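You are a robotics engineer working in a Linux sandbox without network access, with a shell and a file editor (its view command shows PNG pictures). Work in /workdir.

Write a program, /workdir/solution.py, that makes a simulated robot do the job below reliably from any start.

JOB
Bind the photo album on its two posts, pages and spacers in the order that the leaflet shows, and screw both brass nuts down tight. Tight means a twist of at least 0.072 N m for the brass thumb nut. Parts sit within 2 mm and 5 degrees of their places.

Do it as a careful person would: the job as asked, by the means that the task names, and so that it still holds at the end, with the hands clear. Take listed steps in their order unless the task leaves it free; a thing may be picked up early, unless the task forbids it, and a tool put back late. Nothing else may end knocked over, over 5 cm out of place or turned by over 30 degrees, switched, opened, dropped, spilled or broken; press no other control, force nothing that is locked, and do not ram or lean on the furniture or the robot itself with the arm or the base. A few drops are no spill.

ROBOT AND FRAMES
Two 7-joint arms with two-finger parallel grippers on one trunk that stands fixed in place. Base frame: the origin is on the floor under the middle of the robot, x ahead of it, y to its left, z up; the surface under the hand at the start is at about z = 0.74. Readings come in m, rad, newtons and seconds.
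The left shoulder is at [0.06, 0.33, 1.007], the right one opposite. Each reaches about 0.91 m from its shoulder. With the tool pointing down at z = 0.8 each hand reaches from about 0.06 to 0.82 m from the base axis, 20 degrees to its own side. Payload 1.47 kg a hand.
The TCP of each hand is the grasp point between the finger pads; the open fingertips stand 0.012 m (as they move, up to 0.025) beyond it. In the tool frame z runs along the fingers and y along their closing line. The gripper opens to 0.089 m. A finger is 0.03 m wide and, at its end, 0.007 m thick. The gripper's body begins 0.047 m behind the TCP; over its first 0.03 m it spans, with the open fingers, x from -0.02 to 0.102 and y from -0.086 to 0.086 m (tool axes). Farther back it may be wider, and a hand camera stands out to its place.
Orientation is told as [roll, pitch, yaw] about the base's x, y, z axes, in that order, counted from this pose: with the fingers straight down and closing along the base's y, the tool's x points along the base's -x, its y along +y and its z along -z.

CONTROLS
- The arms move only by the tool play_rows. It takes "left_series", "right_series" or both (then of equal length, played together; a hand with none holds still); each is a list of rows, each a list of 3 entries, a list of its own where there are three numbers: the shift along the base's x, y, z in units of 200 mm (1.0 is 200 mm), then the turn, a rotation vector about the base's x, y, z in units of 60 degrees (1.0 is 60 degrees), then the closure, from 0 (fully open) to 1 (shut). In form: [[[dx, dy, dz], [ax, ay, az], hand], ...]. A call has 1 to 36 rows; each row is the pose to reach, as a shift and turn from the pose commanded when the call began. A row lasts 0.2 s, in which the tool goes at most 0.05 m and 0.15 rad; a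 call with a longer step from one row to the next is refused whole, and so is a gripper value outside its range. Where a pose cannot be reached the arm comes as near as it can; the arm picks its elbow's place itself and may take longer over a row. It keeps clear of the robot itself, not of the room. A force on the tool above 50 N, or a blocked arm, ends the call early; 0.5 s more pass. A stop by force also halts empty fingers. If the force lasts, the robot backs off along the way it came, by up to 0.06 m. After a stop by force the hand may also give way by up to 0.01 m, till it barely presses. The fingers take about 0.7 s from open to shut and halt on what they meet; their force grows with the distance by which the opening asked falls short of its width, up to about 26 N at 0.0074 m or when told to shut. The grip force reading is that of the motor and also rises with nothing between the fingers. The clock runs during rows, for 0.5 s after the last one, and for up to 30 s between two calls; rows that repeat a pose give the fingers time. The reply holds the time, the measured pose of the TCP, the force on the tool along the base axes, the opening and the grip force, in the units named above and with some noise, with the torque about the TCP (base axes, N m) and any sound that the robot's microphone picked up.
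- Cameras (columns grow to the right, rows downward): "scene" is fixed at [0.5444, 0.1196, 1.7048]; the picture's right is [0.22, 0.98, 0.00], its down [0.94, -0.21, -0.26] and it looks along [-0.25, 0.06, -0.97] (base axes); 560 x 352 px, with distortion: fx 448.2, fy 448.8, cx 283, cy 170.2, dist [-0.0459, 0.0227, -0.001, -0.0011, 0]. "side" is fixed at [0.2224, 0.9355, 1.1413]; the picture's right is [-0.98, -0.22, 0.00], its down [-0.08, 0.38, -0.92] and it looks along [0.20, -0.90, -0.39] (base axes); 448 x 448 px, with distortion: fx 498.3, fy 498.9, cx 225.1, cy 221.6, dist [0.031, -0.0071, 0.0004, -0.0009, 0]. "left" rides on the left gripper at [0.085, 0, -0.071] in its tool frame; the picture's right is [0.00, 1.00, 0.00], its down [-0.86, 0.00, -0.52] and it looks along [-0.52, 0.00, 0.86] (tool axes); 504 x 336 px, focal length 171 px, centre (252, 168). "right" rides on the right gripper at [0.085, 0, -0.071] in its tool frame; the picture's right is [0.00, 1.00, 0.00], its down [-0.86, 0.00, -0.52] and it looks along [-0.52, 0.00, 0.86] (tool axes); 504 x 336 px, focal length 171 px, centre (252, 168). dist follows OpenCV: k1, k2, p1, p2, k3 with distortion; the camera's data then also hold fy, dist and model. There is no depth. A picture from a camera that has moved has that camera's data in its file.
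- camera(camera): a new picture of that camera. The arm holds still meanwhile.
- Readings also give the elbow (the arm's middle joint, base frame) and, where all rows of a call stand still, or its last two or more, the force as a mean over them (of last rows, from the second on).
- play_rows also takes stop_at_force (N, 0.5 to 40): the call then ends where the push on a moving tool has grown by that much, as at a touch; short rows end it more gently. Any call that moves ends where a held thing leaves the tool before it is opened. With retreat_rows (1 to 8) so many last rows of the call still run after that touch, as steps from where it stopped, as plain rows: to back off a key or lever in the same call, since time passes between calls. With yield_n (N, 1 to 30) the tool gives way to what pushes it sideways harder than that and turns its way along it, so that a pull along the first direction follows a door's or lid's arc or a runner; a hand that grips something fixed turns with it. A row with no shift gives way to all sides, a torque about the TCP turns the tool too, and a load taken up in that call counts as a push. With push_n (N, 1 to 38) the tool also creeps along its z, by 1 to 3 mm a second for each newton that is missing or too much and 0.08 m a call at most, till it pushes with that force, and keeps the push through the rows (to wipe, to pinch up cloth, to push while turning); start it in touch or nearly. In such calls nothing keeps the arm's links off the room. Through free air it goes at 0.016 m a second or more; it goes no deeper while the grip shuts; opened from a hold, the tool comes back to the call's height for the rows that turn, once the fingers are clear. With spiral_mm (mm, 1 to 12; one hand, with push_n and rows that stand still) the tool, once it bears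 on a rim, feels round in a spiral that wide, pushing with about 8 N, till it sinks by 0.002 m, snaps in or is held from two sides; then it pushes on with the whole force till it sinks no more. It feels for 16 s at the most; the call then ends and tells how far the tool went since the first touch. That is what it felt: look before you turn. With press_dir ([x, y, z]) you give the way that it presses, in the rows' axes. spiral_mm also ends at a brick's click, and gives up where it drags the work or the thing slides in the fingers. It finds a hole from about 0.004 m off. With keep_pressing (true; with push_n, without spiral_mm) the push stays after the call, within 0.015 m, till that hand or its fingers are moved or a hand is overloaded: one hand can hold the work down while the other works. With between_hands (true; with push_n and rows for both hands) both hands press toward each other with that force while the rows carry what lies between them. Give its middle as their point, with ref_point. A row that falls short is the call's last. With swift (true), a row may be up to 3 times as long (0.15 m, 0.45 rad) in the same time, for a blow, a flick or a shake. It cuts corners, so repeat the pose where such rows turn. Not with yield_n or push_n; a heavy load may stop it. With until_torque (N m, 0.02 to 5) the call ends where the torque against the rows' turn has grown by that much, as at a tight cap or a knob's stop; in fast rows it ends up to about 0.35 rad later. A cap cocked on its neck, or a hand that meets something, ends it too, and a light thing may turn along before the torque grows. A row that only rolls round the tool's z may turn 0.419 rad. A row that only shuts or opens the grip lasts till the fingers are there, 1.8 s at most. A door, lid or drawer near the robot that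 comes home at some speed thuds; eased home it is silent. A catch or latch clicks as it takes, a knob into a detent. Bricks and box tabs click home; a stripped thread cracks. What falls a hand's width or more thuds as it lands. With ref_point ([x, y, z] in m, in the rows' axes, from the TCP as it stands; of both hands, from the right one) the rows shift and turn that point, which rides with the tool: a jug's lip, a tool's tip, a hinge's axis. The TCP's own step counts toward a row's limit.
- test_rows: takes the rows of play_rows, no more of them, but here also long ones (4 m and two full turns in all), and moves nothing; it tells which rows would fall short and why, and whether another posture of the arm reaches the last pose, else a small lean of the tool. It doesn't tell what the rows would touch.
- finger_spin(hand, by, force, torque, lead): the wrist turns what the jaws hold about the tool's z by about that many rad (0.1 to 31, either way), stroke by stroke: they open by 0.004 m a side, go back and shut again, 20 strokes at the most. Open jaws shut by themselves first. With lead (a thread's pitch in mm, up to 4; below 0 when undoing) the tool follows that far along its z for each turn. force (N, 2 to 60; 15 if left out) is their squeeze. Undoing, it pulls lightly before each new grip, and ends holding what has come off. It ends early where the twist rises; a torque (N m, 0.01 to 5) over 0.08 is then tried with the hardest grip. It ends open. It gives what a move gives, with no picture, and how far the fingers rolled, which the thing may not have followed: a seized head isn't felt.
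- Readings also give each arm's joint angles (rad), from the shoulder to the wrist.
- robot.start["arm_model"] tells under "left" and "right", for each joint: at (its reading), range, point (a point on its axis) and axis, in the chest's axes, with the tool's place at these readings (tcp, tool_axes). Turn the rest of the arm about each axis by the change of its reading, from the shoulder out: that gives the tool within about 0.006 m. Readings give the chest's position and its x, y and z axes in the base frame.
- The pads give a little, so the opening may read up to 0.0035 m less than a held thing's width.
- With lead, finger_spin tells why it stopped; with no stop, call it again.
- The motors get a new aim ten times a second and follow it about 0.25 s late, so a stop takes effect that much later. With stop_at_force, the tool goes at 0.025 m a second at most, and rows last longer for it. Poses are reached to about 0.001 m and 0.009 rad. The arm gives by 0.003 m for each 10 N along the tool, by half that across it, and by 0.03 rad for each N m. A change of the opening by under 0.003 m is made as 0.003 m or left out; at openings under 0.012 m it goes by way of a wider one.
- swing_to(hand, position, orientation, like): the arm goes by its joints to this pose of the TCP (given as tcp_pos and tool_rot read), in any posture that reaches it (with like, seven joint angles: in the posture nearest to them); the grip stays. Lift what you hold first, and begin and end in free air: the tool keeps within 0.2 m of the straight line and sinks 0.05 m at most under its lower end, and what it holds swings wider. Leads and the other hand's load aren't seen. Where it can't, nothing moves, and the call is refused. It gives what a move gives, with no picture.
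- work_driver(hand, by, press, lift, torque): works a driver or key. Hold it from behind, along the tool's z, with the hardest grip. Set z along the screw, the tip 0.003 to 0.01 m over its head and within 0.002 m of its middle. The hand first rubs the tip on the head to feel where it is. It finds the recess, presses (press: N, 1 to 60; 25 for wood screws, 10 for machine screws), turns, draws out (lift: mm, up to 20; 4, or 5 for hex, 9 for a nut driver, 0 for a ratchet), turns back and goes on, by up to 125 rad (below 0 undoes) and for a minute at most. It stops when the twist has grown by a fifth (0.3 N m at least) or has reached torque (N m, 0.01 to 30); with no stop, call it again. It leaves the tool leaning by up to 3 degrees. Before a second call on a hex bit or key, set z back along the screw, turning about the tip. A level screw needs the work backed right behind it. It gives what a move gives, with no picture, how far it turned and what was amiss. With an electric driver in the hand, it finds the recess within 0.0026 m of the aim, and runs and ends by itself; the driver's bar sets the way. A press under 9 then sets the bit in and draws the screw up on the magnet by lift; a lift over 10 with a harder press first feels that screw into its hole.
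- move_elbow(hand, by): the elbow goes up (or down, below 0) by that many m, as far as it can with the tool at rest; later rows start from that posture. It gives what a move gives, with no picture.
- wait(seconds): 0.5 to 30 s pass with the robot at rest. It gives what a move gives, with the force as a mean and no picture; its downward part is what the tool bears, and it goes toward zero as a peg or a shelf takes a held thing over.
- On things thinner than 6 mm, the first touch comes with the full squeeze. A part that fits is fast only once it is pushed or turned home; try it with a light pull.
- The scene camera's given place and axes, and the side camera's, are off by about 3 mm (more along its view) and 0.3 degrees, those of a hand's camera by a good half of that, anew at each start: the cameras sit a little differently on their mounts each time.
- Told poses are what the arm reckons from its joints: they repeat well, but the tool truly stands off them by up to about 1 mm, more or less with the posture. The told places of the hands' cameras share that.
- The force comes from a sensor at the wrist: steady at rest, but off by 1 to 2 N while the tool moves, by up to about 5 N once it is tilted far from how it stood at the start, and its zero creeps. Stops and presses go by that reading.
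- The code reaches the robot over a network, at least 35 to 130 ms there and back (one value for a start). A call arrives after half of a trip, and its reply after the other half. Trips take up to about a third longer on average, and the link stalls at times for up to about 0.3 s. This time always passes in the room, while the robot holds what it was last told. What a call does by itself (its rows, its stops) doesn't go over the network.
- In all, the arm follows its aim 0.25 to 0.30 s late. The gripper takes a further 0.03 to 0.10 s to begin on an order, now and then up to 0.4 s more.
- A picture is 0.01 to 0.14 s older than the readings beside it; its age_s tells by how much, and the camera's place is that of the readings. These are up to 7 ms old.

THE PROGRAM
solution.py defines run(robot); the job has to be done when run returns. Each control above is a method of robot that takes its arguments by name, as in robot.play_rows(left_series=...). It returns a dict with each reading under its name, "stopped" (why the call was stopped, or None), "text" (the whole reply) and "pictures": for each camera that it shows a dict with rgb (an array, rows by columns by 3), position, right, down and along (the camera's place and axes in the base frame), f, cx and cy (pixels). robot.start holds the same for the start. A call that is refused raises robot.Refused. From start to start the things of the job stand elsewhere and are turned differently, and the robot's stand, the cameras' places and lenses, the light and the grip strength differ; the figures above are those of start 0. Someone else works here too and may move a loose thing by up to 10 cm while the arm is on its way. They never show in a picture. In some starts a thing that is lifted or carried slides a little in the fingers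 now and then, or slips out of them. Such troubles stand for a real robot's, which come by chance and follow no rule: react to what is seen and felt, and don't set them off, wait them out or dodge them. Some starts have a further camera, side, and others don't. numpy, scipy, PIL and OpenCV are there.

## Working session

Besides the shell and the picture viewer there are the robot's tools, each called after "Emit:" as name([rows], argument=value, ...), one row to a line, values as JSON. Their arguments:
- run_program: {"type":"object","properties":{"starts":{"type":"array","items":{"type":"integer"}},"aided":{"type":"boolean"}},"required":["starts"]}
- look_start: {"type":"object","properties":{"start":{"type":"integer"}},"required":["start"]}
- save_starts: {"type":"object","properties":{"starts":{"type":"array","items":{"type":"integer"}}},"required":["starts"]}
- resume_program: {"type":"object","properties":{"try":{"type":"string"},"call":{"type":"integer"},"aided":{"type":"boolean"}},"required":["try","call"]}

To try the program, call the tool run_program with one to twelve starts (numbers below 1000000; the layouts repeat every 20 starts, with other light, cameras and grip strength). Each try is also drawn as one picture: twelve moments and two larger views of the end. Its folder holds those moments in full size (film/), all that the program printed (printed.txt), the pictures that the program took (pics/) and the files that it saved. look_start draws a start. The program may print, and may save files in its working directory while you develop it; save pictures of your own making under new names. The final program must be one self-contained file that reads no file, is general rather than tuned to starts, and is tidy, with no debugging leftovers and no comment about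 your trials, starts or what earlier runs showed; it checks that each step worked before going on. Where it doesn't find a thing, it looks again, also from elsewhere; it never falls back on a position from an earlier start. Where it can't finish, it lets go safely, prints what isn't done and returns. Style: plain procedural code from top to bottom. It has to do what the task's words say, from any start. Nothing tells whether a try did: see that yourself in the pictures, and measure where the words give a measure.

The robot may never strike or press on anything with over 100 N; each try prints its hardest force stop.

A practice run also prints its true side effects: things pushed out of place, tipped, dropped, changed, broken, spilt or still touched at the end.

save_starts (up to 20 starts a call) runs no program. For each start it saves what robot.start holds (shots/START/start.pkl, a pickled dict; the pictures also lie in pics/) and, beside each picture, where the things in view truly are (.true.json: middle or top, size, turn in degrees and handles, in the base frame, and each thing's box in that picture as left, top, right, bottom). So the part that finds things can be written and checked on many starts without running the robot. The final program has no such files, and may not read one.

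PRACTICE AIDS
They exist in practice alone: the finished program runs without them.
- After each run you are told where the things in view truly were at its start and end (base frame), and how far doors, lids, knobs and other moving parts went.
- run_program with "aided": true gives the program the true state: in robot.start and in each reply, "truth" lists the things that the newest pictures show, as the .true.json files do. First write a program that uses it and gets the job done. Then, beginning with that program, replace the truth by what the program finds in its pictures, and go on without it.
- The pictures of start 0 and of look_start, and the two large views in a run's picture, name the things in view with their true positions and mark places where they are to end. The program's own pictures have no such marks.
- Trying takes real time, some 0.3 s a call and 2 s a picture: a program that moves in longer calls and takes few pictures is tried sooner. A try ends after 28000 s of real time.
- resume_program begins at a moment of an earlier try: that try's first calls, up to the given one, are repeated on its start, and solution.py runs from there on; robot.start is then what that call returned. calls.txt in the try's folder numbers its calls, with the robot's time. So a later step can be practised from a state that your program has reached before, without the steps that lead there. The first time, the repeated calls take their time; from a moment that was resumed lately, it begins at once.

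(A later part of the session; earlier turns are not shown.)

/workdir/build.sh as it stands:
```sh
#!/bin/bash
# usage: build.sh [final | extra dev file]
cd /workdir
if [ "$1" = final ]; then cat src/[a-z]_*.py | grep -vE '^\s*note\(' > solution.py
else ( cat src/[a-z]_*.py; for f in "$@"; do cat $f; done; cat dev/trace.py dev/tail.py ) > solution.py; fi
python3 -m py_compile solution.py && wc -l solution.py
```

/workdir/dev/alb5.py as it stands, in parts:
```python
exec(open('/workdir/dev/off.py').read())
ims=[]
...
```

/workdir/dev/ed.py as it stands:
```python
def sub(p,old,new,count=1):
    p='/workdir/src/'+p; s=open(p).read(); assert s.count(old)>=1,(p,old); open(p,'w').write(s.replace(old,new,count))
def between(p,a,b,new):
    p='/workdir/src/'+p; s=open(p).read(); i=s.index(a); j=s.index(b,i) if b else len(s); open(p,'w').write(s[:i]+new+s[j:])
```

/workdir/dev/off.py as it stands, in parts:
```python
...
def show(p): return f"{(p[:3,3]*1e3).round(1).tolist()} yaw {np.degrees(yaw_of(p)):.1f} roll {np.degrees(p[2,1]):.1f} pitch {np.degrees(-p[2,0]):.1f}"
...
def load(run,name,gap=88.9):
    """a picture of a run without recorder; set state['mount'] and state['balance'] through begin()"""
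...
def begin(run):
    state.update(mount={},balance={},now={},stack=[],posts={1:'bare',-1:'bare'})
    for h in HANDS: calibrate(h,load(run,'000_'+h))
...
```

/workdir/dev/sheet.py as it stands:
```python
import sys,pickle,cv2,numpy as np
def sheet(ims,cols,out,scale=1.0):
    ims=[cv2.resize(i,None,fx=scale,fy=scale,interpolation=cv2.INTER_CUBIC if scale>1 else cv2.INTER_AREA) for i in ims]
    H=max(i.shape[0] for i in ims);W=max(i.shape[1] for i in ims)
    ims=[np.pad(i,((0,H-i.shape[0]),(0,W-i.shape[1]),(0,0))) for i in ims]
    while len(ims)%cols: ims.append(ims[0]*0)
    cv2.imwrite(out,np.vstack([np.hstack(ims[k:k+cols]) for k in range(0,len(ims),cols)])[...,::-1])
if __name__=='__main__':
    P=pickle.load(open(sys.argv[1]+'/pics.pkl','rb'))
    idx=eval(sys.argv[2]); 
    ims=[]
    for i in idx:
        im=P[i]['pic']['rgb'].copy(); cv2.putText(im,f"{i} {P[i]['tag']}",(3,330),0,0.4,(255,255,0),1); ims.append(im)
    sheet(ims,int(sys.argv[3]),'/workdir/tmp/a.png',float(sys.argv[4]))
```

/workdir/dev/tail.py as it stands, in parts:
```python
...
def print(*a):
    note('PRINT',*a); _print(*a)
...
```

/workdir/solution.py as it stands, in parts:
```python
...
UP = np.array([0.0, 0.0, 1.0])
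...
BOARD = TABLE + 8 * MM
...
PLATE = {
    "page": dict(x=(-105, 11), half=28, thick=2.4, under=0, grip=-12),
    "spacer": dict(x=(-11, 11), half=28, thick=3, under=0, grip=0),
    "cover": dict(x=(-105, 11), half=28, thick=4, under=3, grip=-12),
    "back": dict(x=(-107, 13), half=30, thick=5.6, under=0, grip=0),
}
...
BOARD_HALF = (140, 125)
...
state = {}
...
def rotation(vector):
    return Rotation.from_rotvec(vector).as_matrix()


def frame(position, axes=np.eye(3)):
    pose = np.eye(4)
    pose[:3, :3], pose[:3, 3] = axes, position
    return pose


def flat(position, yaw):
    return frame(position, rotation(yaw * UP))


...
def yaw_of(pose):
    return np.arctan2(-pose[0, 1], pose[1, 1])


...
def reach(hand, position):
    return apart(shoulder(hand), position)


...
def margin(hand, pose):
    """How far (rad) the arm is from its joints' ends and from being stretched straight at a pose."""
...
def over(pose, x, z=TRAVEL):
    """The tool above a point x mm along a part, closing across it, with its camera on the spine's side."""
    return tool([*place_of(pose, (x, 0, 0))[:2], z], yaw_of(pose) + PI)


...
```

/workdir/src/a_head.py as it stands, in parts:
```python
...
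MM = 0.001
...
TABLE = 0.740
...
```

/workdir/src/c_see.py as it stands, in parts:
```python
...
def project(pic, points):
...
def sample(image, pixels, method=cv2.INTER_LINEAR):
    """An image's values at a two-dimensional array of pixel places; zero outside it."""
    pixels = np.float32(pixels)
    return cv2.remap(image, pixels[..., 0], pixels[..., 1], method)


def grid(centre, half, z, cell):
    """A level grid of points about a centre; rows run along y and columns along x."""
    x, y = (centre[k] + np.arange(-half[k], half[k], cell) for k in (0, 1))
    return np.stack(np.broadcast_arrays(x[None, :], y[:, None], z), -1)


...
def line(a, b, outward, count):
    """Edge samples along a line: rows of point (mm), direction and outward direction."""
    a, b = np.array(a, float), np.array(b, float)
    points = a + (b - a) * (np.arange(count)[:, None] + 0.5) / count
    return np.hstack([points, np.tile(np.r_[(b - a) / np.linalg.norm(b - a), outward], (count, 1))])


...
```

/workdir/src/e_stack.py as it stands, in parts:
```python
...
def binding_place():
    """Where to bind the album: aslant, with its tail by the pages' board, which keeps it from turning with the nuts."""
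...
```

Emit:
run_program(starts=[87,88,89,90,91,92,93,94,95,96,97,98])

```text
start 87: the program ran to its end; ended at 947 s after 430 calls; force stops 0; side effects: none; picture: runs/046_start87/film.png
truly, at the start (base frame, m): album back middle [0.442, 0.12, 0.76], turned -83.0 degrees; lake page middle [0.553, 0.28, 0.759], turned -90.0 degrees; spacer strip middle [0.578, -0.021, 0.757], turned -87.0 degrees; poppies page middle [0.417, 0.39, 0.759], turned -90.0 degrees; spacer strip middle [0.523, -0.024, 0.757], turned -87.0 degrees; sunset page middle [0.553, 0.39, 0.759], turned -90.0 degrees; spacer strip middle [0.468, -0.027, 0.757], turned -87.0 degrees; daisies page middle [0.417, 0.28, 0.759], turned -90.0 degrees; album cover middle [0.539, -0.138, 0.756], turned -87.0 degrees; brass thumb nut middle [0.536, -0.083, 0.754], turned 169.0 degrees; brass thumb nut middle [0.432, -0.174, 0.754], turned -129.0 degrees; cardboard base middle [0.44, -0.296, 0.745], turned 90.0 degrees; album cover board middle [0.491, -0.086, 0.748], turned -87.0 degrees; album page board middle [0.49, 0.335, 0.748], turned -90.0 degrees; photo album leaflet middle [0.776, 0.136, 0.873], turned -89.0 degrees
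truly, at the end (base frame, m): album back middle [0.41, 0.153, 0.76], turned -115.0 degrees; lake page middle [0.405, 0.155, 0.749], turned -115.0 degrees; spacer strip middle [0.452, 0.133, 0.75], turned -115.0 degrees; poppies page middle [0.405, 0.155, 0.754], turned -115.0 degrees; spacer strip middle [0.452, 0.134, 0.755], turned -115.0 degrees; sunset page middle [0.405, 0.155, 0.76], turned -114.0 degrees; spacer strip middle [0.453, 0.134, 0.761], turned -114.0 degrees; daisies page middle [0.406, 0.155, 0.765], turned -115.0 degrees; album cover middle [0.41, 0.153, 0.768], turned -115.0 degrees; brass thumb nut middle [0.46, 0.15, 0.778], turned 116.0 degrees; brass thumb nut middle [0.445, 0.117, 0.778], turned 178.0 degrees; cardboard base middle [0.44, -0.296, 0.745], turned 90.0 degrees; album page board middle [0.49, 0.336, 0.748], turned -90.0 degrees; album cover board middle [0.491, -0.086, 0.748], turned -87.0 degrees
The red: it has slid in the fingers.
The album is bound and both nuts are tight.

start 88: the program ran to its end; ended at 888 s after 401 calls; force stops 0; side effects: none; picture: runs/046_start88/film.png
truly, at the start (base frame, m): album back middle [0.535, 0.196, 0.76], turned -98.0 degrees; lake page middle [0.553, 0.33, 0.759], turned -90.0 degrees; spacer strip middle [0.58, 0.025, 0.757], turned -90.0 degrees; poppies page middle [0.417, 0.44, 0.759], turned -90.0 degrees; spacer strip middle [0.525, 0.025, 0.757], turned -90.0 degrees; sunset page middle [0.553, 0.44, 0.759], turned -90.0 degrees; spacer strip middle [0.47, 0.025, 0.757], turned -90.0 degrees; daisies page middle [0.417, 0.33, 0.759], turned -90.0 degrees; album cover middle [0.535, -0.09, 0.756], turned -90.0 degrees; brass thumb nut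 middle [0.487, -0.033, 0.754], turned 131.0 degrees; brass thumb nut middle [0.378, -0.158, 0.754], turned -140.0 degrees; cardboard base middle [0.532, -0.249, 0.745], turned 84.0 degrees; album cover board middle [0.49, -0.035, 0.748], turned -90.0 degrees; album page board middle [0.49, 0.385, 0.748], turned -90.0 degrees; photo album leaflet middle [0.784, 0.092, 0.873], turned -94.0 degrees
truly, at the end (base frame, m): album back middle [0.405, 0.202, 0.76], turned -116.0 degrees; lake page middle [0.4, 0.204, 0.749], turned -115.0 degrees; spacer strip middle [0.447, 0.182, 0.75], turned -115.0 degrees; poppies page middle [0.399, 0.204, 0.754], turned -116.0 degrees; spacer strip middle [0.446, 0.181, 0.755], turned -116.0 degrees; sunset page middle [0.4, 0.204, 0.76], turned -115.0 degrees; spacer strip middle [0.447, 0.182, 0.761], turned -115.0 degrees; daisies page middle [0.4, 0.204, 0.765], turned -116.0 degrees; album cover middle [0.405, 0.202, 0.768], turned -116.0 degrees; brass thumb nut middle [0.439, 0.165, 0.778], turned 75.0 degrees; brass thumb nut middle [0.455, 0.197, 0.778], turned 165.0 degrees; cardboard base middle [0.532, -0.249, 0.745], turned 84.0 degrees; album page board middle [0.49, 0.385, 0.748], turned -90.0 degrees; album cover board middle [0.49, -0.035, 0.748], turned -90.0 degrees
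The album is bound and both nuts are tight.

start 89: the program ran to its end; ended at 1168 s after 593 calls; force stops 0; side effects: none; picture: runs/046_start89/film.png
truly, at the start (base frame, m): album back middle [0.48, 0.055, 0.76], turned 80.0 degrees; lake page middle [0.503, 0.23, 0.759], turned -90.0 degrees; spacer strip middle [0.53, -0.075, 0.757], turned -90.0 degrees; poppies page middle [0.367, 0.34, 0.759], turned -90.0 degrees; spacer strip middle [0.475, -0.075, 0.757], turned -90.0 degrees; sunset page middle [0.503, 0.34, 0.759], turned -90.0 degrees; spacer strip middle [0.42, -0.075, 0.757], turned -90.0 degrees; daisies page middle [0.367, 0.23, 0.759], turned -90.0 degrees; album cover middle [0.485, -0.19, 0.756], turned -90.0 degrees; brass thumb nut middle [0.328, -0.095, 0.754], turned 142.0 degrees; brass thumb nut middle [0.379, -0.282, 0.746], turned -167.0 degrees; cardboard base middle [0.447, -0.348, 0.745], turned 93.0 degrees; album cover board middle [0.44, -0.135, 0.748], turned -90.0 degrees; album page board middle [0.44, 0.285, 0.748], turned -90.0 degrees; photo album leaflet middle [0.72, 0.016, 0.873], turned -89.0 degrees
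truly, at the end (base frame, m): album back middle [0.364, 0.107, 0.76], turned -115.0 degrees; lake page middle [0.359, 0.109, 0.749], turned -115.0 degrees; spacer strip middle [0.406, 0.087, 0.755], turned -115.0 degrees; poppies page middle [0.359, 0.109, 0.754], turned -115.0 degrees; spacer strip middle [0.406, 0.087, 0.761], turned -115.0 degrees; sunset page middle [0.359, 0.109, 0.76], turned -115.0 degrees; spacer strip middle [0.406, 0.087, 0.75], turned -115.0 degrees; daisies page middle [0.36, 0.109, 0.765], turned -115.0 degrees; album cover middle [0.364, 0.108, 0.768], turned -115.0 degrees; brass thumb nut middle [0.414, 0.103, 0.778], turned 92.0 degrees; brass thumb nut middle [0.399, 0.071, 0.778], turned 21.0 degrees; cardboard base middle [0.447, -0.348, 0.745], turned 93.0 degrees; album cover board middle [0.44, -0.135, 0.748], turned -90.0 degrees; album page board middle [0.44, 0.285, 0.748], turned -90.0 degrees
The blue: stopped in row 7 (left hand): the held thing left the tool; the commanded pose is now the measured one.
The blue: the fingers came down on something.
The album is bound and both nuts are tight.

start 90: the program ran to its end; ended at 959 s after 454 calls; force stops 0; side effects: none; picture: runs/046_start90/film.png
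truly, at the start (base frame, m): album back middle [0.379, 0.067, 0.76], turned -118.0 degrees; lake page middle [0.529, 0.237, 0.759], turned -87.0 degrees; spacer strip middle [0.53, -0.075, 0.757], turned -90.0 degrees; poppies page middle [0.388, 0.34, 0.759], turned -87.0 degrees; spacer strip middle [0.475, -0.075, 0.757], turned -90.0 degrees; sunset page middle [0.524, 0.347, 0.759], turned -87.0 degrees; spacer strip middle [0.42, -0.075, 0.757], turned -90.0 degrees; daisies page middle [0.393, 0.23, 0.759], turned -87.0 degrees; album cover middle [0.485, -0.19, 0.756], turned -90.0 degrees; brass thumb nut middle [0.305, -0.252, 0.754], turned -122.0 degrees; brass thumb nut middle [0.563, 0.001, 0.747], turned 7.0 degrees; photo album leaflet middle [0.745, 0.147, 0.873], turned -97.0 degrees; album page board middle [0.463, 0.289, 0.748], turned -87.0 degrees; album cover board middle [0.44, -0.135, 0.748], turned -90.0 degrees; cardboard base middle [0.461, -0.343, 0.745], turned 90.0 degrees
truly, at the end (base frame, m): album back middle [0.393, 0.103, 0.76], turned -112.0 degrees; lake page middle [0.387, 0.105, 0.749], turned -111.0 degrees; spacer strip middle [0.436, 0.086, 0.75], turned -111.0 degrees; poppies page middle [0.388, 0.105, 0.754], turned -112.0 degrees; spacer strip middle [0.436, 0.087, 0.755], turned -111.0 degrees; sunset page middle [0.388, 0.105, 0.76], turned -111.0 degrees; spacer strip middle [0.436, 0.087, 0.761], turned -111.0 degrees; daisies page middle [0.388, 0.105, 0.765], turned -111.0 degrees; album cover middle [0.392, 0.103, 0.768], turned -111.0 degrees; brass thumb nut middle [0.43, 0.069, 0.778], turned -169.0 degrees; brass thumb nut middle [0.443, 0.103, 0.778], turned -142.0 degrees; cardboard base middle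 [0.461, -0.343, 0.745], turned 90.0 degrees; album cover board middle [0.44, -0.135, 0.748], turned -90.0 degrees; album page board middle [0.463, 0.289, 0.748], turned -87.0 degrees
The album is bound and both nuts are tight.

start 91: the program ran to its end; ended at 909 s after 397 calls; force stops 0; side effects: none; picture: runs/046_start91/film.png
truly, at the start (base frame, m): album back middle [0.548, 0.169, 0.76], turned 151.0 degrees; lake page middle [0.553, 0.33, 0.759], turned -90.0 degrees; spacer strip middle [0.58, 0.025, 0.757], turned -90.0 degrees; poppies page middle [0.417, 0.44, 0.759], turned -90.0 degrees; spacer strip middle [0.525, 0.025, 0.757], turned -90.0 degrees; sunset page middle [0.553, 0.44, 0.759], turned -90.0 degrees; spacer strip middle [0.47, 0.025, 0.757], turned -90.0 degrees; daisies page middle [0.417, 0.33, 0.759], turned -90.0 degrees; album cover middle [0.535, -0.09, 0.756], turned -90.0 degrees; brass thumb nut middle [0.43, -0.126, 0.754], turned 15.0 degrees; brass thumb nut middle [0.352, 0.098, 0.746], turned 16.0 degrees; album cover board middle [0.49, -0.035, 0.748], turned -90.0 degrees; cardboard base middle [0.475, -0.245, 0.745], turned 94.0 degrees; album page board middle [0.49, 0.385, 0.748], turned -90.0 degrees
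truly, at the end (base frame, m): album back middle [0.406, 0.203, 0.76], turned -115.0 degrees; lake page middle [0.401, 0.204, 0.749], turned -114.0 degrees; spacer strip middle [0.449, 0.184, 0.761], turned -115.0 degrees; poppies page middle [0.401, 0.205, 0.754], turned -115.0 degrees; spacer strip middle [0.449, 0.183, 0.755], turned -115.0 degrees; sunset page middle [0.401, 0.205, 0.76], turned -115.0 degrees; spacer strip middle [0.449, 0.183, 0.75], turned -115.0 degrees; daisies page middle [0.401, 0.205, 0.765], turned -115.0 degrees; album cover middle [0.406, 0.204, 0.768], turned -115.0 degrees; brass thumb nut middle [0.457, 0.199, 0.778], turned -38.0 degrees; brass thumb nut middle [0.441, 0.167, 0.778], turned 22.0 degrees; cardboard base middle [0.475, -0.245, 0.745], turned 94.0 degrees; album page board middle [0.49, 0.385, 0.748], turned -90.0 degrees; album cover board middle [0.493, -0.037, 0.748], turned -90.0 degrees
The album is bound and both nuts are tight.

start 92: the program ran to its end; ended at 875 s after 387 calls; force stops 0; side effects: none; picture: runs/046_start92/film.png
truly, at the start (base frame, m): album back middle [0.56, 0.223, 0.76], turned 62.0 degrees; lake page middle [0.603, 0.38, 0.759], turned -90.0 degrees; spacer strip middle [0.625, 0.076, 0.757], turned -87.0 degrees; poppies page middle [0.467, 0.49, 0.759], turned -90.0 degrees; spacer strip middle [0.57, 0.073, 0.757], turned -87.0 degrees; sunset page middle [0.603, 0.49, 0.759], turned -90.0 degrees; spacer strip middle [0.515, 0.07, 0.757], turned -87.0 degrees; daisies page middle [0.467, 0.38, 0.759], turned -90.0 degrees; album cover middle [0.586, -0.041, 0.756], turned -87.0 degrees; brass thumb nut middle [0.576, -0.107, 0.754], turned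 64.0 degrees; brass thumb nut middle [0.463, 0.021, 0.754], turned 135.0 degrees; album cover board middle [0.538, 0.011, 0.748], turned -87.0 degrees; cardboard base middle [0.538, -0.196, 0.745], turned 93.0 degrees; album page board middle [0.54, 0.435, 0.748], turned -90.0 degrees
truly, at the end (base frame, m): album back middle [0.45, 0.239, 0.76], turned -153.0 degrees; lake page middle [0.447, 0.243, 0.749], turned -153.0 degrees; spacer strip middle [0.471, 0.196, 0.75], turned -153.0 degrees; poppies page middle [0.447, 0.243, 0.754], turned -153.0 degrees; spacer strip middle [0.471, 0.197, 0.755], turned -153.0 degrees; sunset page middle [0.447, 0.244, 0.76], turned -153.0 degrees; spacer strip middle [0.471, 0.197, 0.761], turned -153.0 degrees; daisies page middle [0.447, 0.244, 0.765], turned -153.0 degrees; album cover middle [0.45, 0.239, 0.768], turned -153.0 degrees; brass thumb nut middle [0.487, 0.205, 0.778], turned -29.0 degrees; brass thumb nut middle [0.455, 0.189, 0.778], turned 45.0 degrees; album page board middle [0.54, 0.436, 0.748], turned -90.0 degrees; cardboard base middle [0.538, -0.196, 0.745], turned 93.0 degrees; album cover board middle [0.538, 0.011, 0.748], turned -87.0 degrees
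The album is bound and both nuts are tight.

start 93: the program ran to its end; ended at 996 s after 517 calls; force stops 0; side effects: none; picture: runs/046_start93/film.png
truly, at the start (base frame, m): album back middle [0.413, 0.068, 0.76], turned -91.0 degrees; lake page middle [0.553, 0.23, 0.759], turned -90.0 degrees; spacer strip middle [0.58, -0.075, 0.757], turned -90.0 degrees; poppies page middle [0.417, 0.34, 0.759], turned -90.0 degrees; spacer strip middle [0.525, -0.075, 0.757], turned -90.0 degrees; sunset page middle [0.553, 0.34, 0.759], turned -90.0 degrees; spacer strip middle [0.47, -0.075, 0.757], turned -90.0 degrees; daisies page middle [0.417, 0.23, 0.759], turned -90.0 degrees; album cover middle [0.535, -0.19, 0.756], turned -90.0 degrees; brass thumb nut middle [0.353, -0.032, 0.754], turned -152.0 degrees; brass thumb nut middle [0.36, -0.166, 0.754], turned -66.0 degrees; album page board middle [0.49, 0.285, 0.748], turned -90.0 degrees; album cover board middle [0.49, -0.135, 0.748], turned -90.0 degrees; cardboard base middle [0.491, -0.344, 0.745], turned 85.0 degrees; photo album leaflet middle [0.777, 0.153, 0.873], turned -85.0 degrees
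truly, at the end (base frame, m): album back middle [0.409, 0.103, 0.76], turned -114.0 degrees; lake page middle [0.405, 0.105, 0.749], turned -114.0 degrees; spacer strip middle [0.452, 0.084, 0.75], turned -114.0 degrees; poppies page middle [0.404, 0.105, 0.754], turned -113.0 degrees; spacer strip middle [0.452, 0.085, 0.755], turned -113.0 degrees; sunset page middle [0.404, 0.105, 0.76], turned -114.0 degrees; spacer strip middle [0.452, 0.084, 0.761], turned -114.0 degrees; daisies page middle [0.404, 0.105, 0.765], turned -113.0 degrees; album cover middle [0.409, 0.103, 0.768], turned -114.0 degrees; brass thumb nut middle [0.459, 0.101, 0.778], turned 156.0 degrees; brass thumb nut middle [0.445, 0.068, 0.778], turned -119.0 degrees; cardboard base middle [0.491, -0.344, 0.745], turned 85.0 degrees; album cover board middle [0.49, -0.135, 0.748], turned -90.0 degrees; album page board middle [0.49, 0.285, 0.748], turned -90.0 degrees
The cover: stopped in row 6 (right hand): the held thing left the tool; the commanded pose is now the measured one.
The cover: the fingers came down on something.
The album is bound and both nuts are tight.

start 94: the program ran to its end; ended at 973 s after 474 calls; force stops 0; side effects: none; picture: runs/046_start94/film.png
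truly, at the start (base frame, m): album back middle [0.423, 0.039, 0.76], turned 114.0 degrees; lake page middle [0.503, 0.18, 0.759], turned -90.0 degrees; spacer strip middle [0.53, -0.125, 0.757], turned -90.0 degrees; poppies page middle [0.367, 0.29, 0.759], turned -90.0 degrees; spacer strip middle [0.475, -0.125, 0.757], turned -90.0 degrees; sunset page middle [0.503, 0.29, 0.759], turned -90.0 degrees; spacer strip middle [0.42, -0.125, 0.757], turned -90.0 degrees; daisies page middle [0.367, 0.18, 0.759], turned -90.0 degrees; album cover middle [0.485, -0.24, 0.756], turned -90.0 degrees; brass thumb nut middle [0.29, -0.208, 0.746], turned -121.0 degrees; brass thumb nut middle [0.293, -0.297, 0.746], turned 26.0 degrees; cardboard base middle [0.454, -0.4, 0.745], turned 89.0 degrees; album cover board middle [0.44, -0.185, 0.748], turned -90.0 degrees; photo album leaflet middle [0.767, 0.028, 0.873], turned -106.0 degrees; album page board middle [0.44, 0.235, 0.748], turned -90.0 degrees
truly, at the end (base frame, m): album back middle [0.358, 0.054, 0.76], turned -115.0 degrees; lake page middle [0.353, 0.056, 0.749], turned -114.0 degrees; spacer strip middle [0.4, 0.035, 0.761], turned -115.0 degrees; poppies page middle [0.352, 0.056, 0.754], turned -115.0 degrees; spacer strip middle [0.4, 0.034, 0.75], turned -114.0 degrees; sunset page middle [0.353, 0.056, 0.76], turned -115.0 degrees; spacer strip middle [0.4, 0.034, 0.755], turned -115.0 degrees; daisies page middle [0.353, 0.056, 0.765], turned -114.0 degrees; album cover middle [0.357, 0.054, 0.768], turned -115.0 degrees; brass thumb nut middle [0.408, 0.05, 0.778], turned -173.0 degrees; brass thumb nut middle [0.392, 0.018, 0.778], turned -40.0 degrees; cardboard base middle [0.454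, -0.4, 0.745], turned 89.0 degrees; album cover board middle [0.44, -0.185, 0.748], turned -90.0 degrees; album page board middle [0.44, 0.235, 0.748], turned -90.0 degrees
A nut: stopped in row 3 (right hand): the held thing left the tool; the commanded pose is now the measured one.
The album is bound and both nuts are tight.

start 95: the program ran to its end; ended at 912 s after 422 calls; force stops 0; side effects: none; picture: runs/046_start95/film.png
truly, at the start (base frame, m): album back middle [0.367, 0.122, 0.76], turned 105.0 degrees; lake page middle [0.503, 0.28, 0.759], turned -90.0 degrees; spacer strip middle [0.53, -0.025, 0.757], turned -90.0 degrees; poppies page middle [0.367, 0.39, 0.759], turned -90.0 degrees; spacer strip middle [0.475, -0.025, 0.757], turned -90.0 degrees; sunset page middle [0.503, 0.39, 0.759], turned -90.0 degrees; spacer strip middle [0.42, -0.025, 0.757], turned -90.0 degrees; daisies page middle [0.367, 0.28, 0.759], turned -90.0 degrees; album cover middle [0.485, -0.14, 0.756], turned -90.0 degrees; brass thumb nut middle [0.461, -0.192, 0.754], turned 126.0 degrees; brass thumb nut middle [0.326, -0.029, 0.754], turned -95.0 degrees; cardboard base middle [0.457, -0.292, 0.745], turned 96.0 degrees; album page board middle [0.44, 0.335, 0.748], turned -90.0 degrees; album cover board middle [0.44, -0.085, 0.748], turned -90.0 degrees; photo album leaflet middle [0.778, 0.158, 0.873], turned -89.0 degrees
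truly, at the end (base frame, m): album back middle [0.364, 0.152, 0.76], turned -116.0 degrees; lake page middle [0.359, 0.153, 0.749], turned -116.0 degrees; spacer strip middle [0.406, 0.131, 0.761], turned -117.0 degrees; poppies page middle [0.359, 0.153, 0.754], turned -116.0 degrees; spacer strip middle [0.406, 0.13, 0.755], turned -117.0 degrees; sunset page middle [0.359, 0.154, 0.76], turned -117.0 degrees; spacer strip middle [0.405, 0.13, 0.75], turned -116.0 degrees; daisies page middle [0.359, 0.154, 0.765], turned -117.0 degrees; album cover middle [0.364, 0.152, 0.768], turned -116.0 degrees; brass thumb nut middle [0.398, 0.114, 0.778], turned 76.0 degrees; brass thumb nut middle [0.414, 0.147, 0.778], turned -145.0 degrees; cardboard base middle [0.457, -0.292, 0.745], turned 96.0 degrees; album page board middle [0.44, 0.335, 0.748], turned -90.0 degrees; album cover board middle [0.44, -0.085, 0.748], turned -90.0 degrees
The album is bound and both nuts are tight.

start 96: the program ran to its end; ended at 1095 s after 523 calls; force stops 0; side effects: none; picture: runs/046_start96/film.png
truly, at the start (base frame, m): album back middle [0.475, 0.123, 0.76], turned -98.0 degrees; lake page middle [0.553, 0.28, 0.759], turned -90.0 degrees; spacer strip middle [0.58, -0.025, 0.757], turned -90.0 degrees; poppies page middle [0.417, 0.39, 0.759], turned -90.0 degrees; spacer strip middle [0.525, -0.025, 0.757], turned -90.0 degrees; sunset page middle [0.553, 0.39, 0.759], turned -90.0 degrees; spacer strip middle [0.47, -0.025, 0.757], turned -90.0 degrees; daisies page middle [0.417, 0.28, 0.759], turned -90.0 degrees; album cover middle [0.535, -0.14, 0.756], turned -90.0 degrees; brass thumb nut middle [0.327, -0.137, 0.746],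 turned 146.0 degrees; brass thumb nut middle [0.405, -0.168, 0.754], turned 60.0 degrees; album cover board middle [0.49, -0.085, 0.748], turned -90.0 degrees; cardboard base middle [0.515, -0.296, 0.745], turned 83.0 degrees; album page board middle [0.49, 0.335, 0.748], turned -90.0 degrees; photo album leaflet middle [0.776, 0.051, 0.873], turned -86.0 degrees
truly, at the end (base frame, m): album back middle [0.413, 0.155, 0.76], turned -117.0 degrees; lake page middle [0.409, 0.156, 0.749], turned -116.0 degrees; spacer strip middle [0.456, 0.133, 0.75], turned -117.0 degrees; poppies page middle [0.408, 0.156, 0.754], turned -116.0 degrees; spacer strip middle [0.455, 0.134, 0.755], turned -116.0 degrees; sunset page middle [0.408, 0.156, 0.76], turned -116.0 degrees; spacer strip middle [0.455, 0.133, 0.761], turned -116.0 degrees; daisies page middle [0.409, 0.157, 0.765], turned -116.0 degrees; album cover middle [0.413, 0.155, 0.768], turned -116.0 degrees; brass thumb nut middle [0.447, 0.117, 0.778], turned -179.0 degrees; brass thumb nut middle [0.463, 0.15, 0.778], turned 9.0 degrees; cardboard base middle [0.515, -0.296, 0.745], turned 83.0 degrees; album page board middle [0.49, 0.335, 0.748], turned -90.0 degrees; album cover board middle [0.49, -0.085, 0.748], turned -90.0 degrees
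The cover: stopped in row 5 (right hand): the held thing left the tool; the commanded pose is now the measured one.
The album is bound and both nuts are tight.

start 97: the program ran to its end; ended at 971 s after 429 calls; force stops 0; side effects: none; picture: runs/046_start97/film.png
truly, at the start (base frame, m): album back middle [0.341, 0.025, 0.76], turned 18.0 degrees; lake page middle [0.453, 0.18, 0.759], turned -90.0 degrees; spacer strip middle [0.48, -0.125, 0.757], turned -90.0 degrees; poppies page middle [0.317, 0.29, 0.759], turned -90.0 degrees; spacer strip middle [0.425, -0.125, 0.757], turned -90.0 degrees; sunset page middle [0.453, 0.29, 0.759], turned -90.0 degrees; spacer strip middle [0.37, -0.125, 0.757], turned -90.0 degrees; daisies page middle [0.317, 0.18, 0.759], turned -90.0 degrees; album cover middle [0.435, -0.24, 0.756], turned -90.0 degrees; brass thumb nut middle [0.426, -0.175, 0.754], turned -164.0 degrees; brass thumb nut middle [0.42, -0.32, 0.746], turned 138.0 degrees; photo album leaflet middle [0.716, -0.039, 0.873], turned -90.0 degrees; album page board middle [0.39, 0.235, 0.748], turned -90.0 degrees; album cover board middle [0.39, -0.185, 0.748], turned -90.0 degrees; cardboard base middle [0.439, -0.394, 0.745], turned 90.0 degrees
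truly, at the end (base frame, m): album back middle [0.308, 0.055, 0.76], turned -114.0 degrees; lake page middle [0.304, 0.056, 0.749], turned -114.0 degrees; spacer strip middle [0.351, 0.036, 0.755], turned -114.0 degrees; poppies page middle [0.303, 0.057, 0.754], turned -114.0 degrees; spacer strip middle [0.351, 0.036, 0.761], turned -115.0 degrees; sunset page middle [0.304, 0.058, 0.76], turned -115.0 degrees; spacer strip middle [0.351, 0.036, 0.75], turned -114.0 degrees; daisies page middle [0.304, 0.058, 0.765], turned -115.0 degrees; album cover middle [0.308, 0.055, 0.768], turned -114.0 degrees; brass thumb nut middle [0.344, 0.019, 0.778], turned 88.0 degrees; brass thumb nut middle [0.358, 0.052, 0.778], turned -180.0 degrees; cardboard base middle [0.439, -0.394, 0.745], turned 90.0 degrees; album cover board middle [0.39, -0.185, 0.748], turned -90.0 degrees; album page board middle [0.39, 0.235, 0.748], turned -90.0 degrees; photo album leaflet middle [0.716, -0.039, 0.873], turned -90.0 degrees
The album is bound and both nuts are tight.

start 98: the program ran to its end; ended at 894 s after 418 calls; force stops 0; side effects: none; picture: runs/046_start98/film.png
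truly, at the start (base frame, m): album back middle [0.418, 0.17, 0.76], turned 56.0 degrees; lake page middle [0.553, 0.33, 0.759], turned -90.0 degrees; spacer strip middle [0.591, 0.018, 0.757], turned -92.0 degrees; poppies page middle [0.417, 0.44, 0.759], turned -90.0 degrees; spacer strip middle [0.536, 0.02, 0.757], turned -92.0 degrees; sunset page middle [0.553, 0.44, 0.759], turned -90.0 degrees; spacer strip middle [0.481, 0.021, 0.757], turned -92.0 degrees; daisies page middle [0.417, 0.33, 0.759], turned -90.0 degrees; album cover middle [0.542, -0.096, 0.756], turned -92.0 degrees; brass thumb nut middle [0.438, 0.043, 0.754], turned -11.0 degrees; brass thumb nut middle [0.363, 0.086, 0.754], turned 27.0 degrees; album page board middle [0.49, 0.385, 0.748], turned -90.0 degrees; album cover board middle [0.499, -0.039, 0.748], turned -92.0 degrees; cardboard base middle [0.478, -0.246, 0.745], turned 88.0 degrees; photo album leaflet middle [0.806, 0.206, 0.873], turned -82.0 degrees
truly, at the end (base frame, m): album back middle [0.412, 0.203, 0.76], turned -117.0 degrees; lake page middle [0.407, 0.204, 0.749], turned -116.0 degrees; spacer strip middle [0.454, 0.181, 0.75], turned -116.0 degrees; poppies page middle [0.407, 0.204, 0.754], turned -116.0 degrees; spacer strip middle [0.454, 0.182, 0.755], turned -116.0 degrees; sunset page middle [0.407, 0.205, 0.76], turned -116.0 degrees; spacer strip middle [0.454, 0.182, 0.761], turned -116.0 degrees; daisies page middle [0.408, 0.205, 0.765], turned -116.0 degrees; album cover middle [0.412, 0.202, 0.768], turned -116.0 degrees; brass thumb nut middle [0.462, 0.198, 0.778], turned -63.0 degrees; brass thumb nut middle [0.446, 0.165, 0.778], turned -28.0 degrees; cardboard base middle [0.478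, -0.246, 0.745], turned 88.0 degrees; album page board middle [0.49, 0.385, 0.748], turned -90.0 degrees; album cover board middle [0.499, -0.039, 0.748], turned -92.0 degrees
The album is bound and both nuts are tight.
```

```bash
cd /workdir && cp solution.py dev/final_v3.py && grep -n finger_spin runs/046_start92/calls.txt | awk '{printf "%s:%s ", $1,$2}'; echo; ls runs/046_start92/pics | grep png | tail -26 | tr '\n' ' '; python3 - <<'E'
import sys,glob; sys.path.insert(0,'/workdir/dev')
from sheet import *
import json
ims=[]
for f in sorted(glob.glob('/workdir/runs/046_start92/pics/*_right.png'))[-24:]:
    j=json.load(open(f[:-4]+'.json')); im=cv2.imread(f)[...,::-1][40:290,92:412].copy()
    yaw=np.degrees(np.arctan2(j['right'][0],-j['right'][1]))
    cv2.putText(im,f"{f[-13:-10]} yaw {yaw:.0f}",(3,14),0,0.5,(255,0,0),1); ims.append(im)
sheet(ims,6,'/workdir/tmp/a.png',0.9)
E
```

```text
280:280:395.3 282:282:414.4 284:284:436.2 286:286:457.8 288:288:479.4 290:290:502.1 292:292:524.9 294:294:554.1 329:329:626.9 331:331:646.6 333:333:668.5 335:335:690.1 337:337:712.0 339:339:734.7 341:341:757.8 343:343:788.0 365:365:818.0 368:368:835.7 382:382:864.4 
274_left.png 281_left.png 283_left.png 289_left.png 290_right.png 291_scene.png 295_right.png 297_right.png 299_right.png 313_right.png 342_right.png 344_right.png 346_right.png 348_right.png 353_right.png 355_right.png 357_right.png 370_right.png 396_right.png 398_right.png 400_right.png 403_right.png 405_right.png 407_right.png 423_right.png 425_right.png 
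```

View /workdir/tmp/a.png

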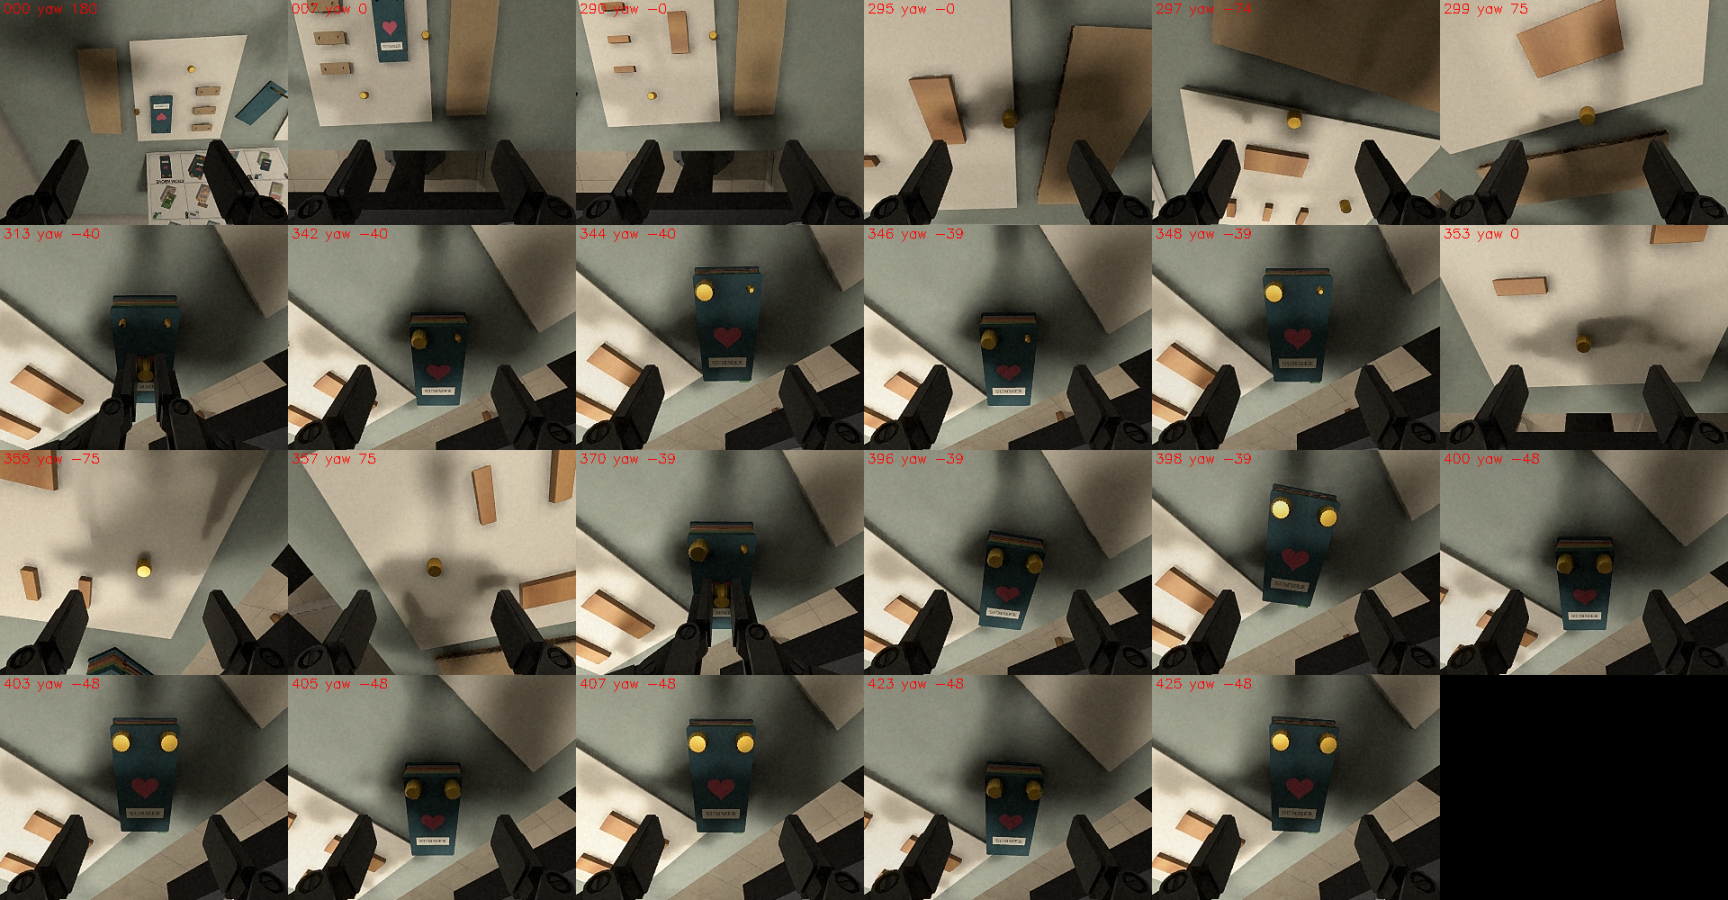

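View /workdir/runs/046_start92/film.png

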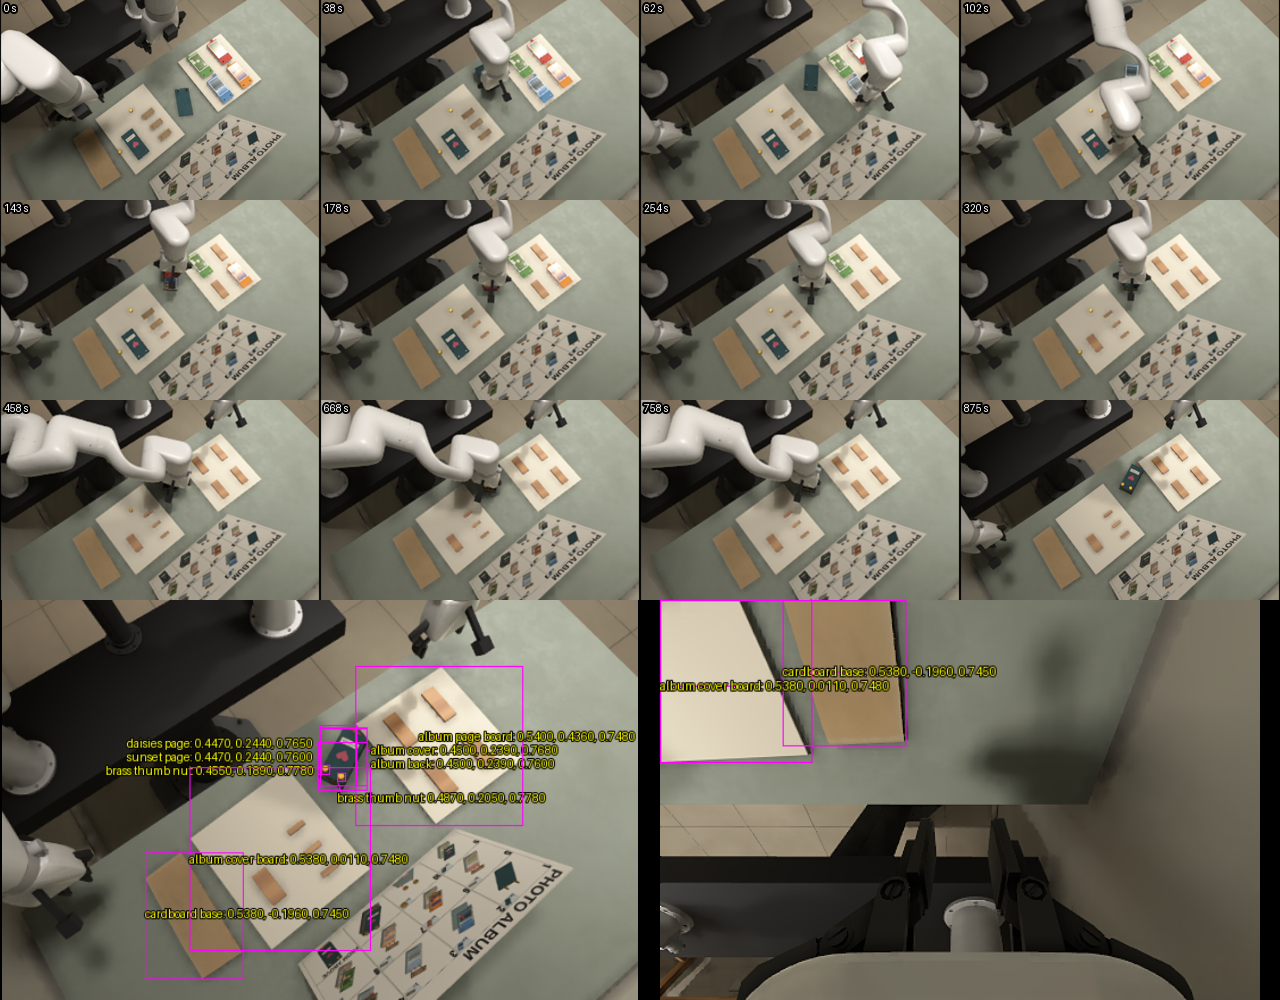

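```bash
cd /workdir && cat > dev/edge.py <<'E'
exec(open('/workdir/dev/off.py').read())
ims=[]
for n in (92,91,84,97,80,89):
    run=os.path.basename(glob.glob(f'runs/04[56]_start{n}')[0]); begin(run)
    p=load(run,sorted(os.path.basename(f)[:-4] for f in glob.glob(f'runs/{run}/pics/*_scene.png'))[1])
    t=[t for t in json.load(open(f'shots/{n%20}/pics/000_scene.true.json'))['things'] if 'page board' in t['name']][0]
    c=np.array(t['centre']); corner=c[:2]-[0.14,0.125]
    pts=grid(corner+[0.0,-0.03],(0.2,0.16),TABLE,1*MM)
    im=np.ascontiguousarray(sample(p['rgb'],project(p,pts),cv2.INTER_CUBIC))
    for k in range(0,400,50): cv2.line(im,(k,0),(k,12),(255,0,0),1); cv2.putText(im,str(k-200),(k+2,22),0,0.35,(255,0,0),1)
    cv2.putText(im,f"{n} {c[:2]}",(5,310),0,0.5,(255,255,0),1); ims.append(im)
sheet(ims,3,'tmp/a.png')
E
python3 dev/edge.py; grep -h "album back" runs/043_start52/printed.txt | head -2; python3 - <<'E'
import json
for n in range(20):
    T=json.load(open(f'/workdir/shots/{n}/pics/000_scene.true.json'))['things']
    print(n,[ (t['centre'][:2],t['yaw']) for t in T if 'page board' in t['name']],end='; ')
E
```

```text
0 [([0.39, 0.385], -90.0)]; 1 [([0.44, 0.285], -90.0)]; 2 [([0.49, 0.335], -90.0)]; 3 [([0.39, 0.385], -90.0)]; 4 [([0.54, 0.335], -90.0)]; 5 [([0.44, 0.385], -90.0)]; 6 [([0.39, 0.385], -90.0)]; 7 [([0.49, 0.335], -90.0)]; 8 [([0.49, 0.385], -90.0)]; 9 [([0.44, 0.285], -90.0)]; 10 [([0.463, 0.289], -87.0)]; 11 [([0.49, 0.385], -90.0)]; 12 [([0.54, 0.435], -90.0)]; 13 [([0.49, 0.285], -90.0)]; 14 [([0.44, 0.235], -90.0)]; 15 [([0.44, 0.335], -90.0)]; 16 [([0.49, 0.335], -90.0)]; 17 [([0.39, 0.235], -90.0)]; 18 [([0.49, 0.385], -90.0)]; 19 [([0.39, 0.335], -90.0)]; 
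```

View /workdir/tmp/a.png

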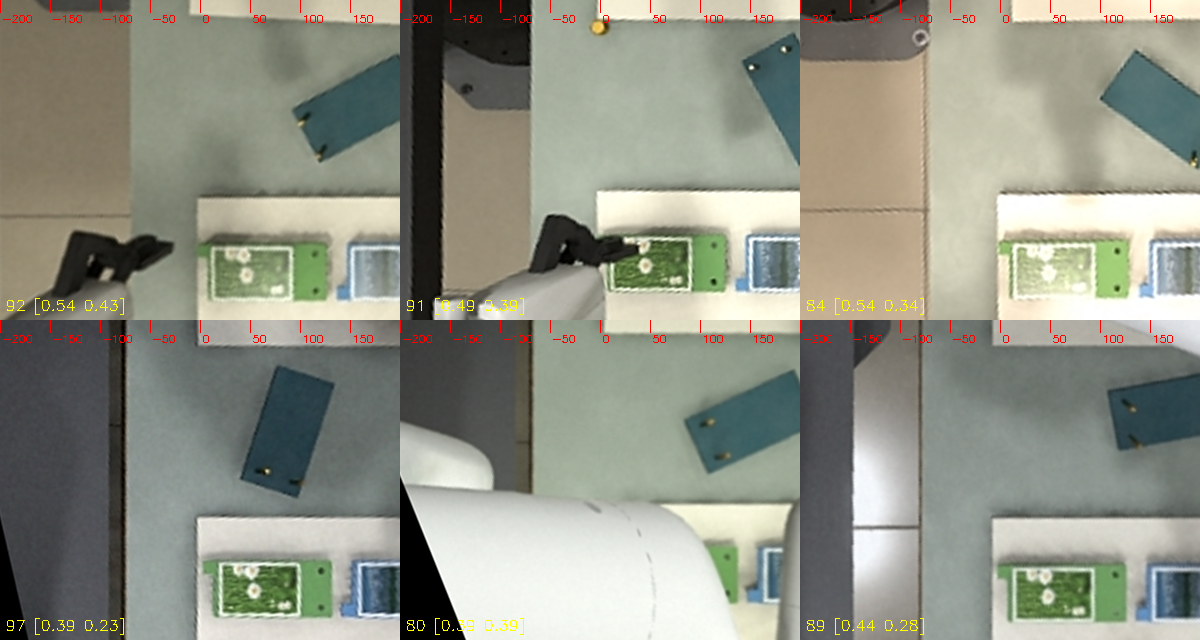

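```bash
cd /workdir && python3 - <<'E'
import sys; sys.path.insert(0,'dev')
from ed import *
between('e_stack.py','def binding_place():','def move_album','''def binding_place():
    """Where to bind the album: aslant, with its tail by the pages' board, which keeps it from turning with the nuts.

    Where that is too far for the right arm, it lies nearer, with its side by the board's corner.
    """
    board = state["boards"][0]
    for slant, along_album, along_board in ((20, -107, 15), (25, -87, 0), (40, -87, 0)):
        axes = rotation(np.radians(-slant) * UP)
        stop = np.array([along_board - BOARD_HALF[0], -BOARD_HALF[1], 0])
        place = board @ frame((stop - axes @ [along_album, PLATE["back"]["half"] + 4, 0]) * MM, axes)
        if reach("right", place[:3, 3]) < 0.68:
            break
    return flat([*place[:2, 3], TABLE], yaw_of(place))


''')
E
./build.sh final; awk 'length>120' solution.py; diff dev/final_v3.py solution.py
cat > dev/bp.py <<'E'
exec(open('/workdir/dev/off.py').read())
s=pickle.load(open('/workdir/shots/12/start.pkl','rb')); state.update(now=s,model=s['arm_model'])
for b in ((0.39,0.235),(0.49,0.385),(0.54,0.335),(0.54,0.385),(0.49,0.435),(0.54,0.435)):
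    state['boards']=[flat([*b,BOARD],0)]; p=binding_place()
    tools=[over(p@frame([0,s*0.018,0]),0,z) for s in (1,-1) for z in (0.79,0.84)]+[over(p,-55,0.83)]
    print(b,show(p),round(reach('right',p[:3,3]),3),[round(margin('right',t),2) for t in tools],[round(margin('left',t),2) for t in tools])
E
python3 dev/bp.py
```

```text
1631 solution.py
939c939,942
<     """Where to bind the album: aslant, with its tail by the pages' board, which keeps it from turning with the nuts."""
---
>     """Where to bind the album: aslant, with its tail by the pages' board, which keeps it from turning with the nuts.
> 
>     Where that is too far for the right arm, it lies nearer, with its side by the board's corner.
>     """
941,944c944,948
<     for slant in np.radians([20, 25, 30, 35, 40]):
<         corner = rotation(-slant * UP) @ [-107, 30, 0]
<         place = place_of(board, np.array([15 - BOARD_HALF[0], -BOARD_HALF[1] - 4, 0]) - corner)
<         if reach("right", place) < 0.68:
---
>     for slant, along_album, along_board in ((20, -107, 15), (25, -87, 0), (40, -87, 0)):
>         axes = rotation(np.radians(-slant) * UP)
>         stop = np.array([along_board - BOARD_HALF[0], -BOARD_HALF[1], 0])
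>         place = board @ frame((stop - axes @ [along_album, PLATE["back"]["half"] + 4, 0]) * MM, axes)
>         if reach("right", place[:3, 3]) < 0.68:
946c950
<     return flat([*place[:2], TABLE], yaw_of(board) - slant)
---
>     return flat([*place[:2, 3], TABLE], yaw_of(place))
(0.39, 0.235) [353.9, 41.5, 740.0] yaw -20.0 roll 0.0 pitch -0.0 0.474 [np.float64(1.0), np.float64(1.03), np.float64(0.87), np.float64(0.89), np.float64(0.9)] [np.float64(0.67), np.float64(0.7), np.float64(0.73), np.float64(0.76), np.float64(0.55)]
(0.49, 0.385) [453.9, 191.5, 740.0] yaw -20.0 roll 0.0 pitch -0.0 0.653 [np.float64(0.62), np.float64(0.58), np.float64(0.86), np.float64(0.83), np.float64(0.81)] [np.float64(0.72), np.float64(0.75), np.float64(0.72), np.float64(0.75), np.float64(0.55)]
(0.54, 0.335) [503.9, 141.5, 740.0] yaw -20.0 roll 0.0 pitch -0.0 0.647 [np.float64(0.67), np.float64(0.64), np.float64(0.89), np.float64(0.86), np.float64(0.89)] [np.float64(0.96), np.float64(0.99), np.float64(0.97), np.float64(1.0), np.float64(0.78)]
(0.54, 0.385) [464.5, 192.4, 740.0] yaw -25.0 roll 0.0 pitch -0.0 0.661 [np.float64(0.56), np.float64(0.52), np.float64(0.81), np.float64(0.78), np.float64(0.74)] [np.float64(0.76), np.float64(0.79), np.float64(0.75), np.float64(0.78), np.float64(0.58)]
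(0.49, 0.435) [414.5, 242.4, 740.0] yaw -25.0 roll 0.0 pitch -0.0 0.673 [np.float64(0.44), np.float64(0.4), np.float64(0.73), np.float64(0.7), np.float64(0.61)] [np.float64(0.55), np.float64(0.58), np.float64(0.52), np.float64(0.56), np.float64(0.38)]
(0.54, 0.435) [444.8, 228.0, 740.0] yaw -40.0 roll 0.0 pitch -0.0 0.678 [np.float64(0.4), np.float64(0.35), np.float64(0.7), np.float64(0.67), np.float64(0.47)] [np.float64(0.68), np.float64(0.71), np.float64(0.62), np.float64(0.65), np.float64(0.5)]
```

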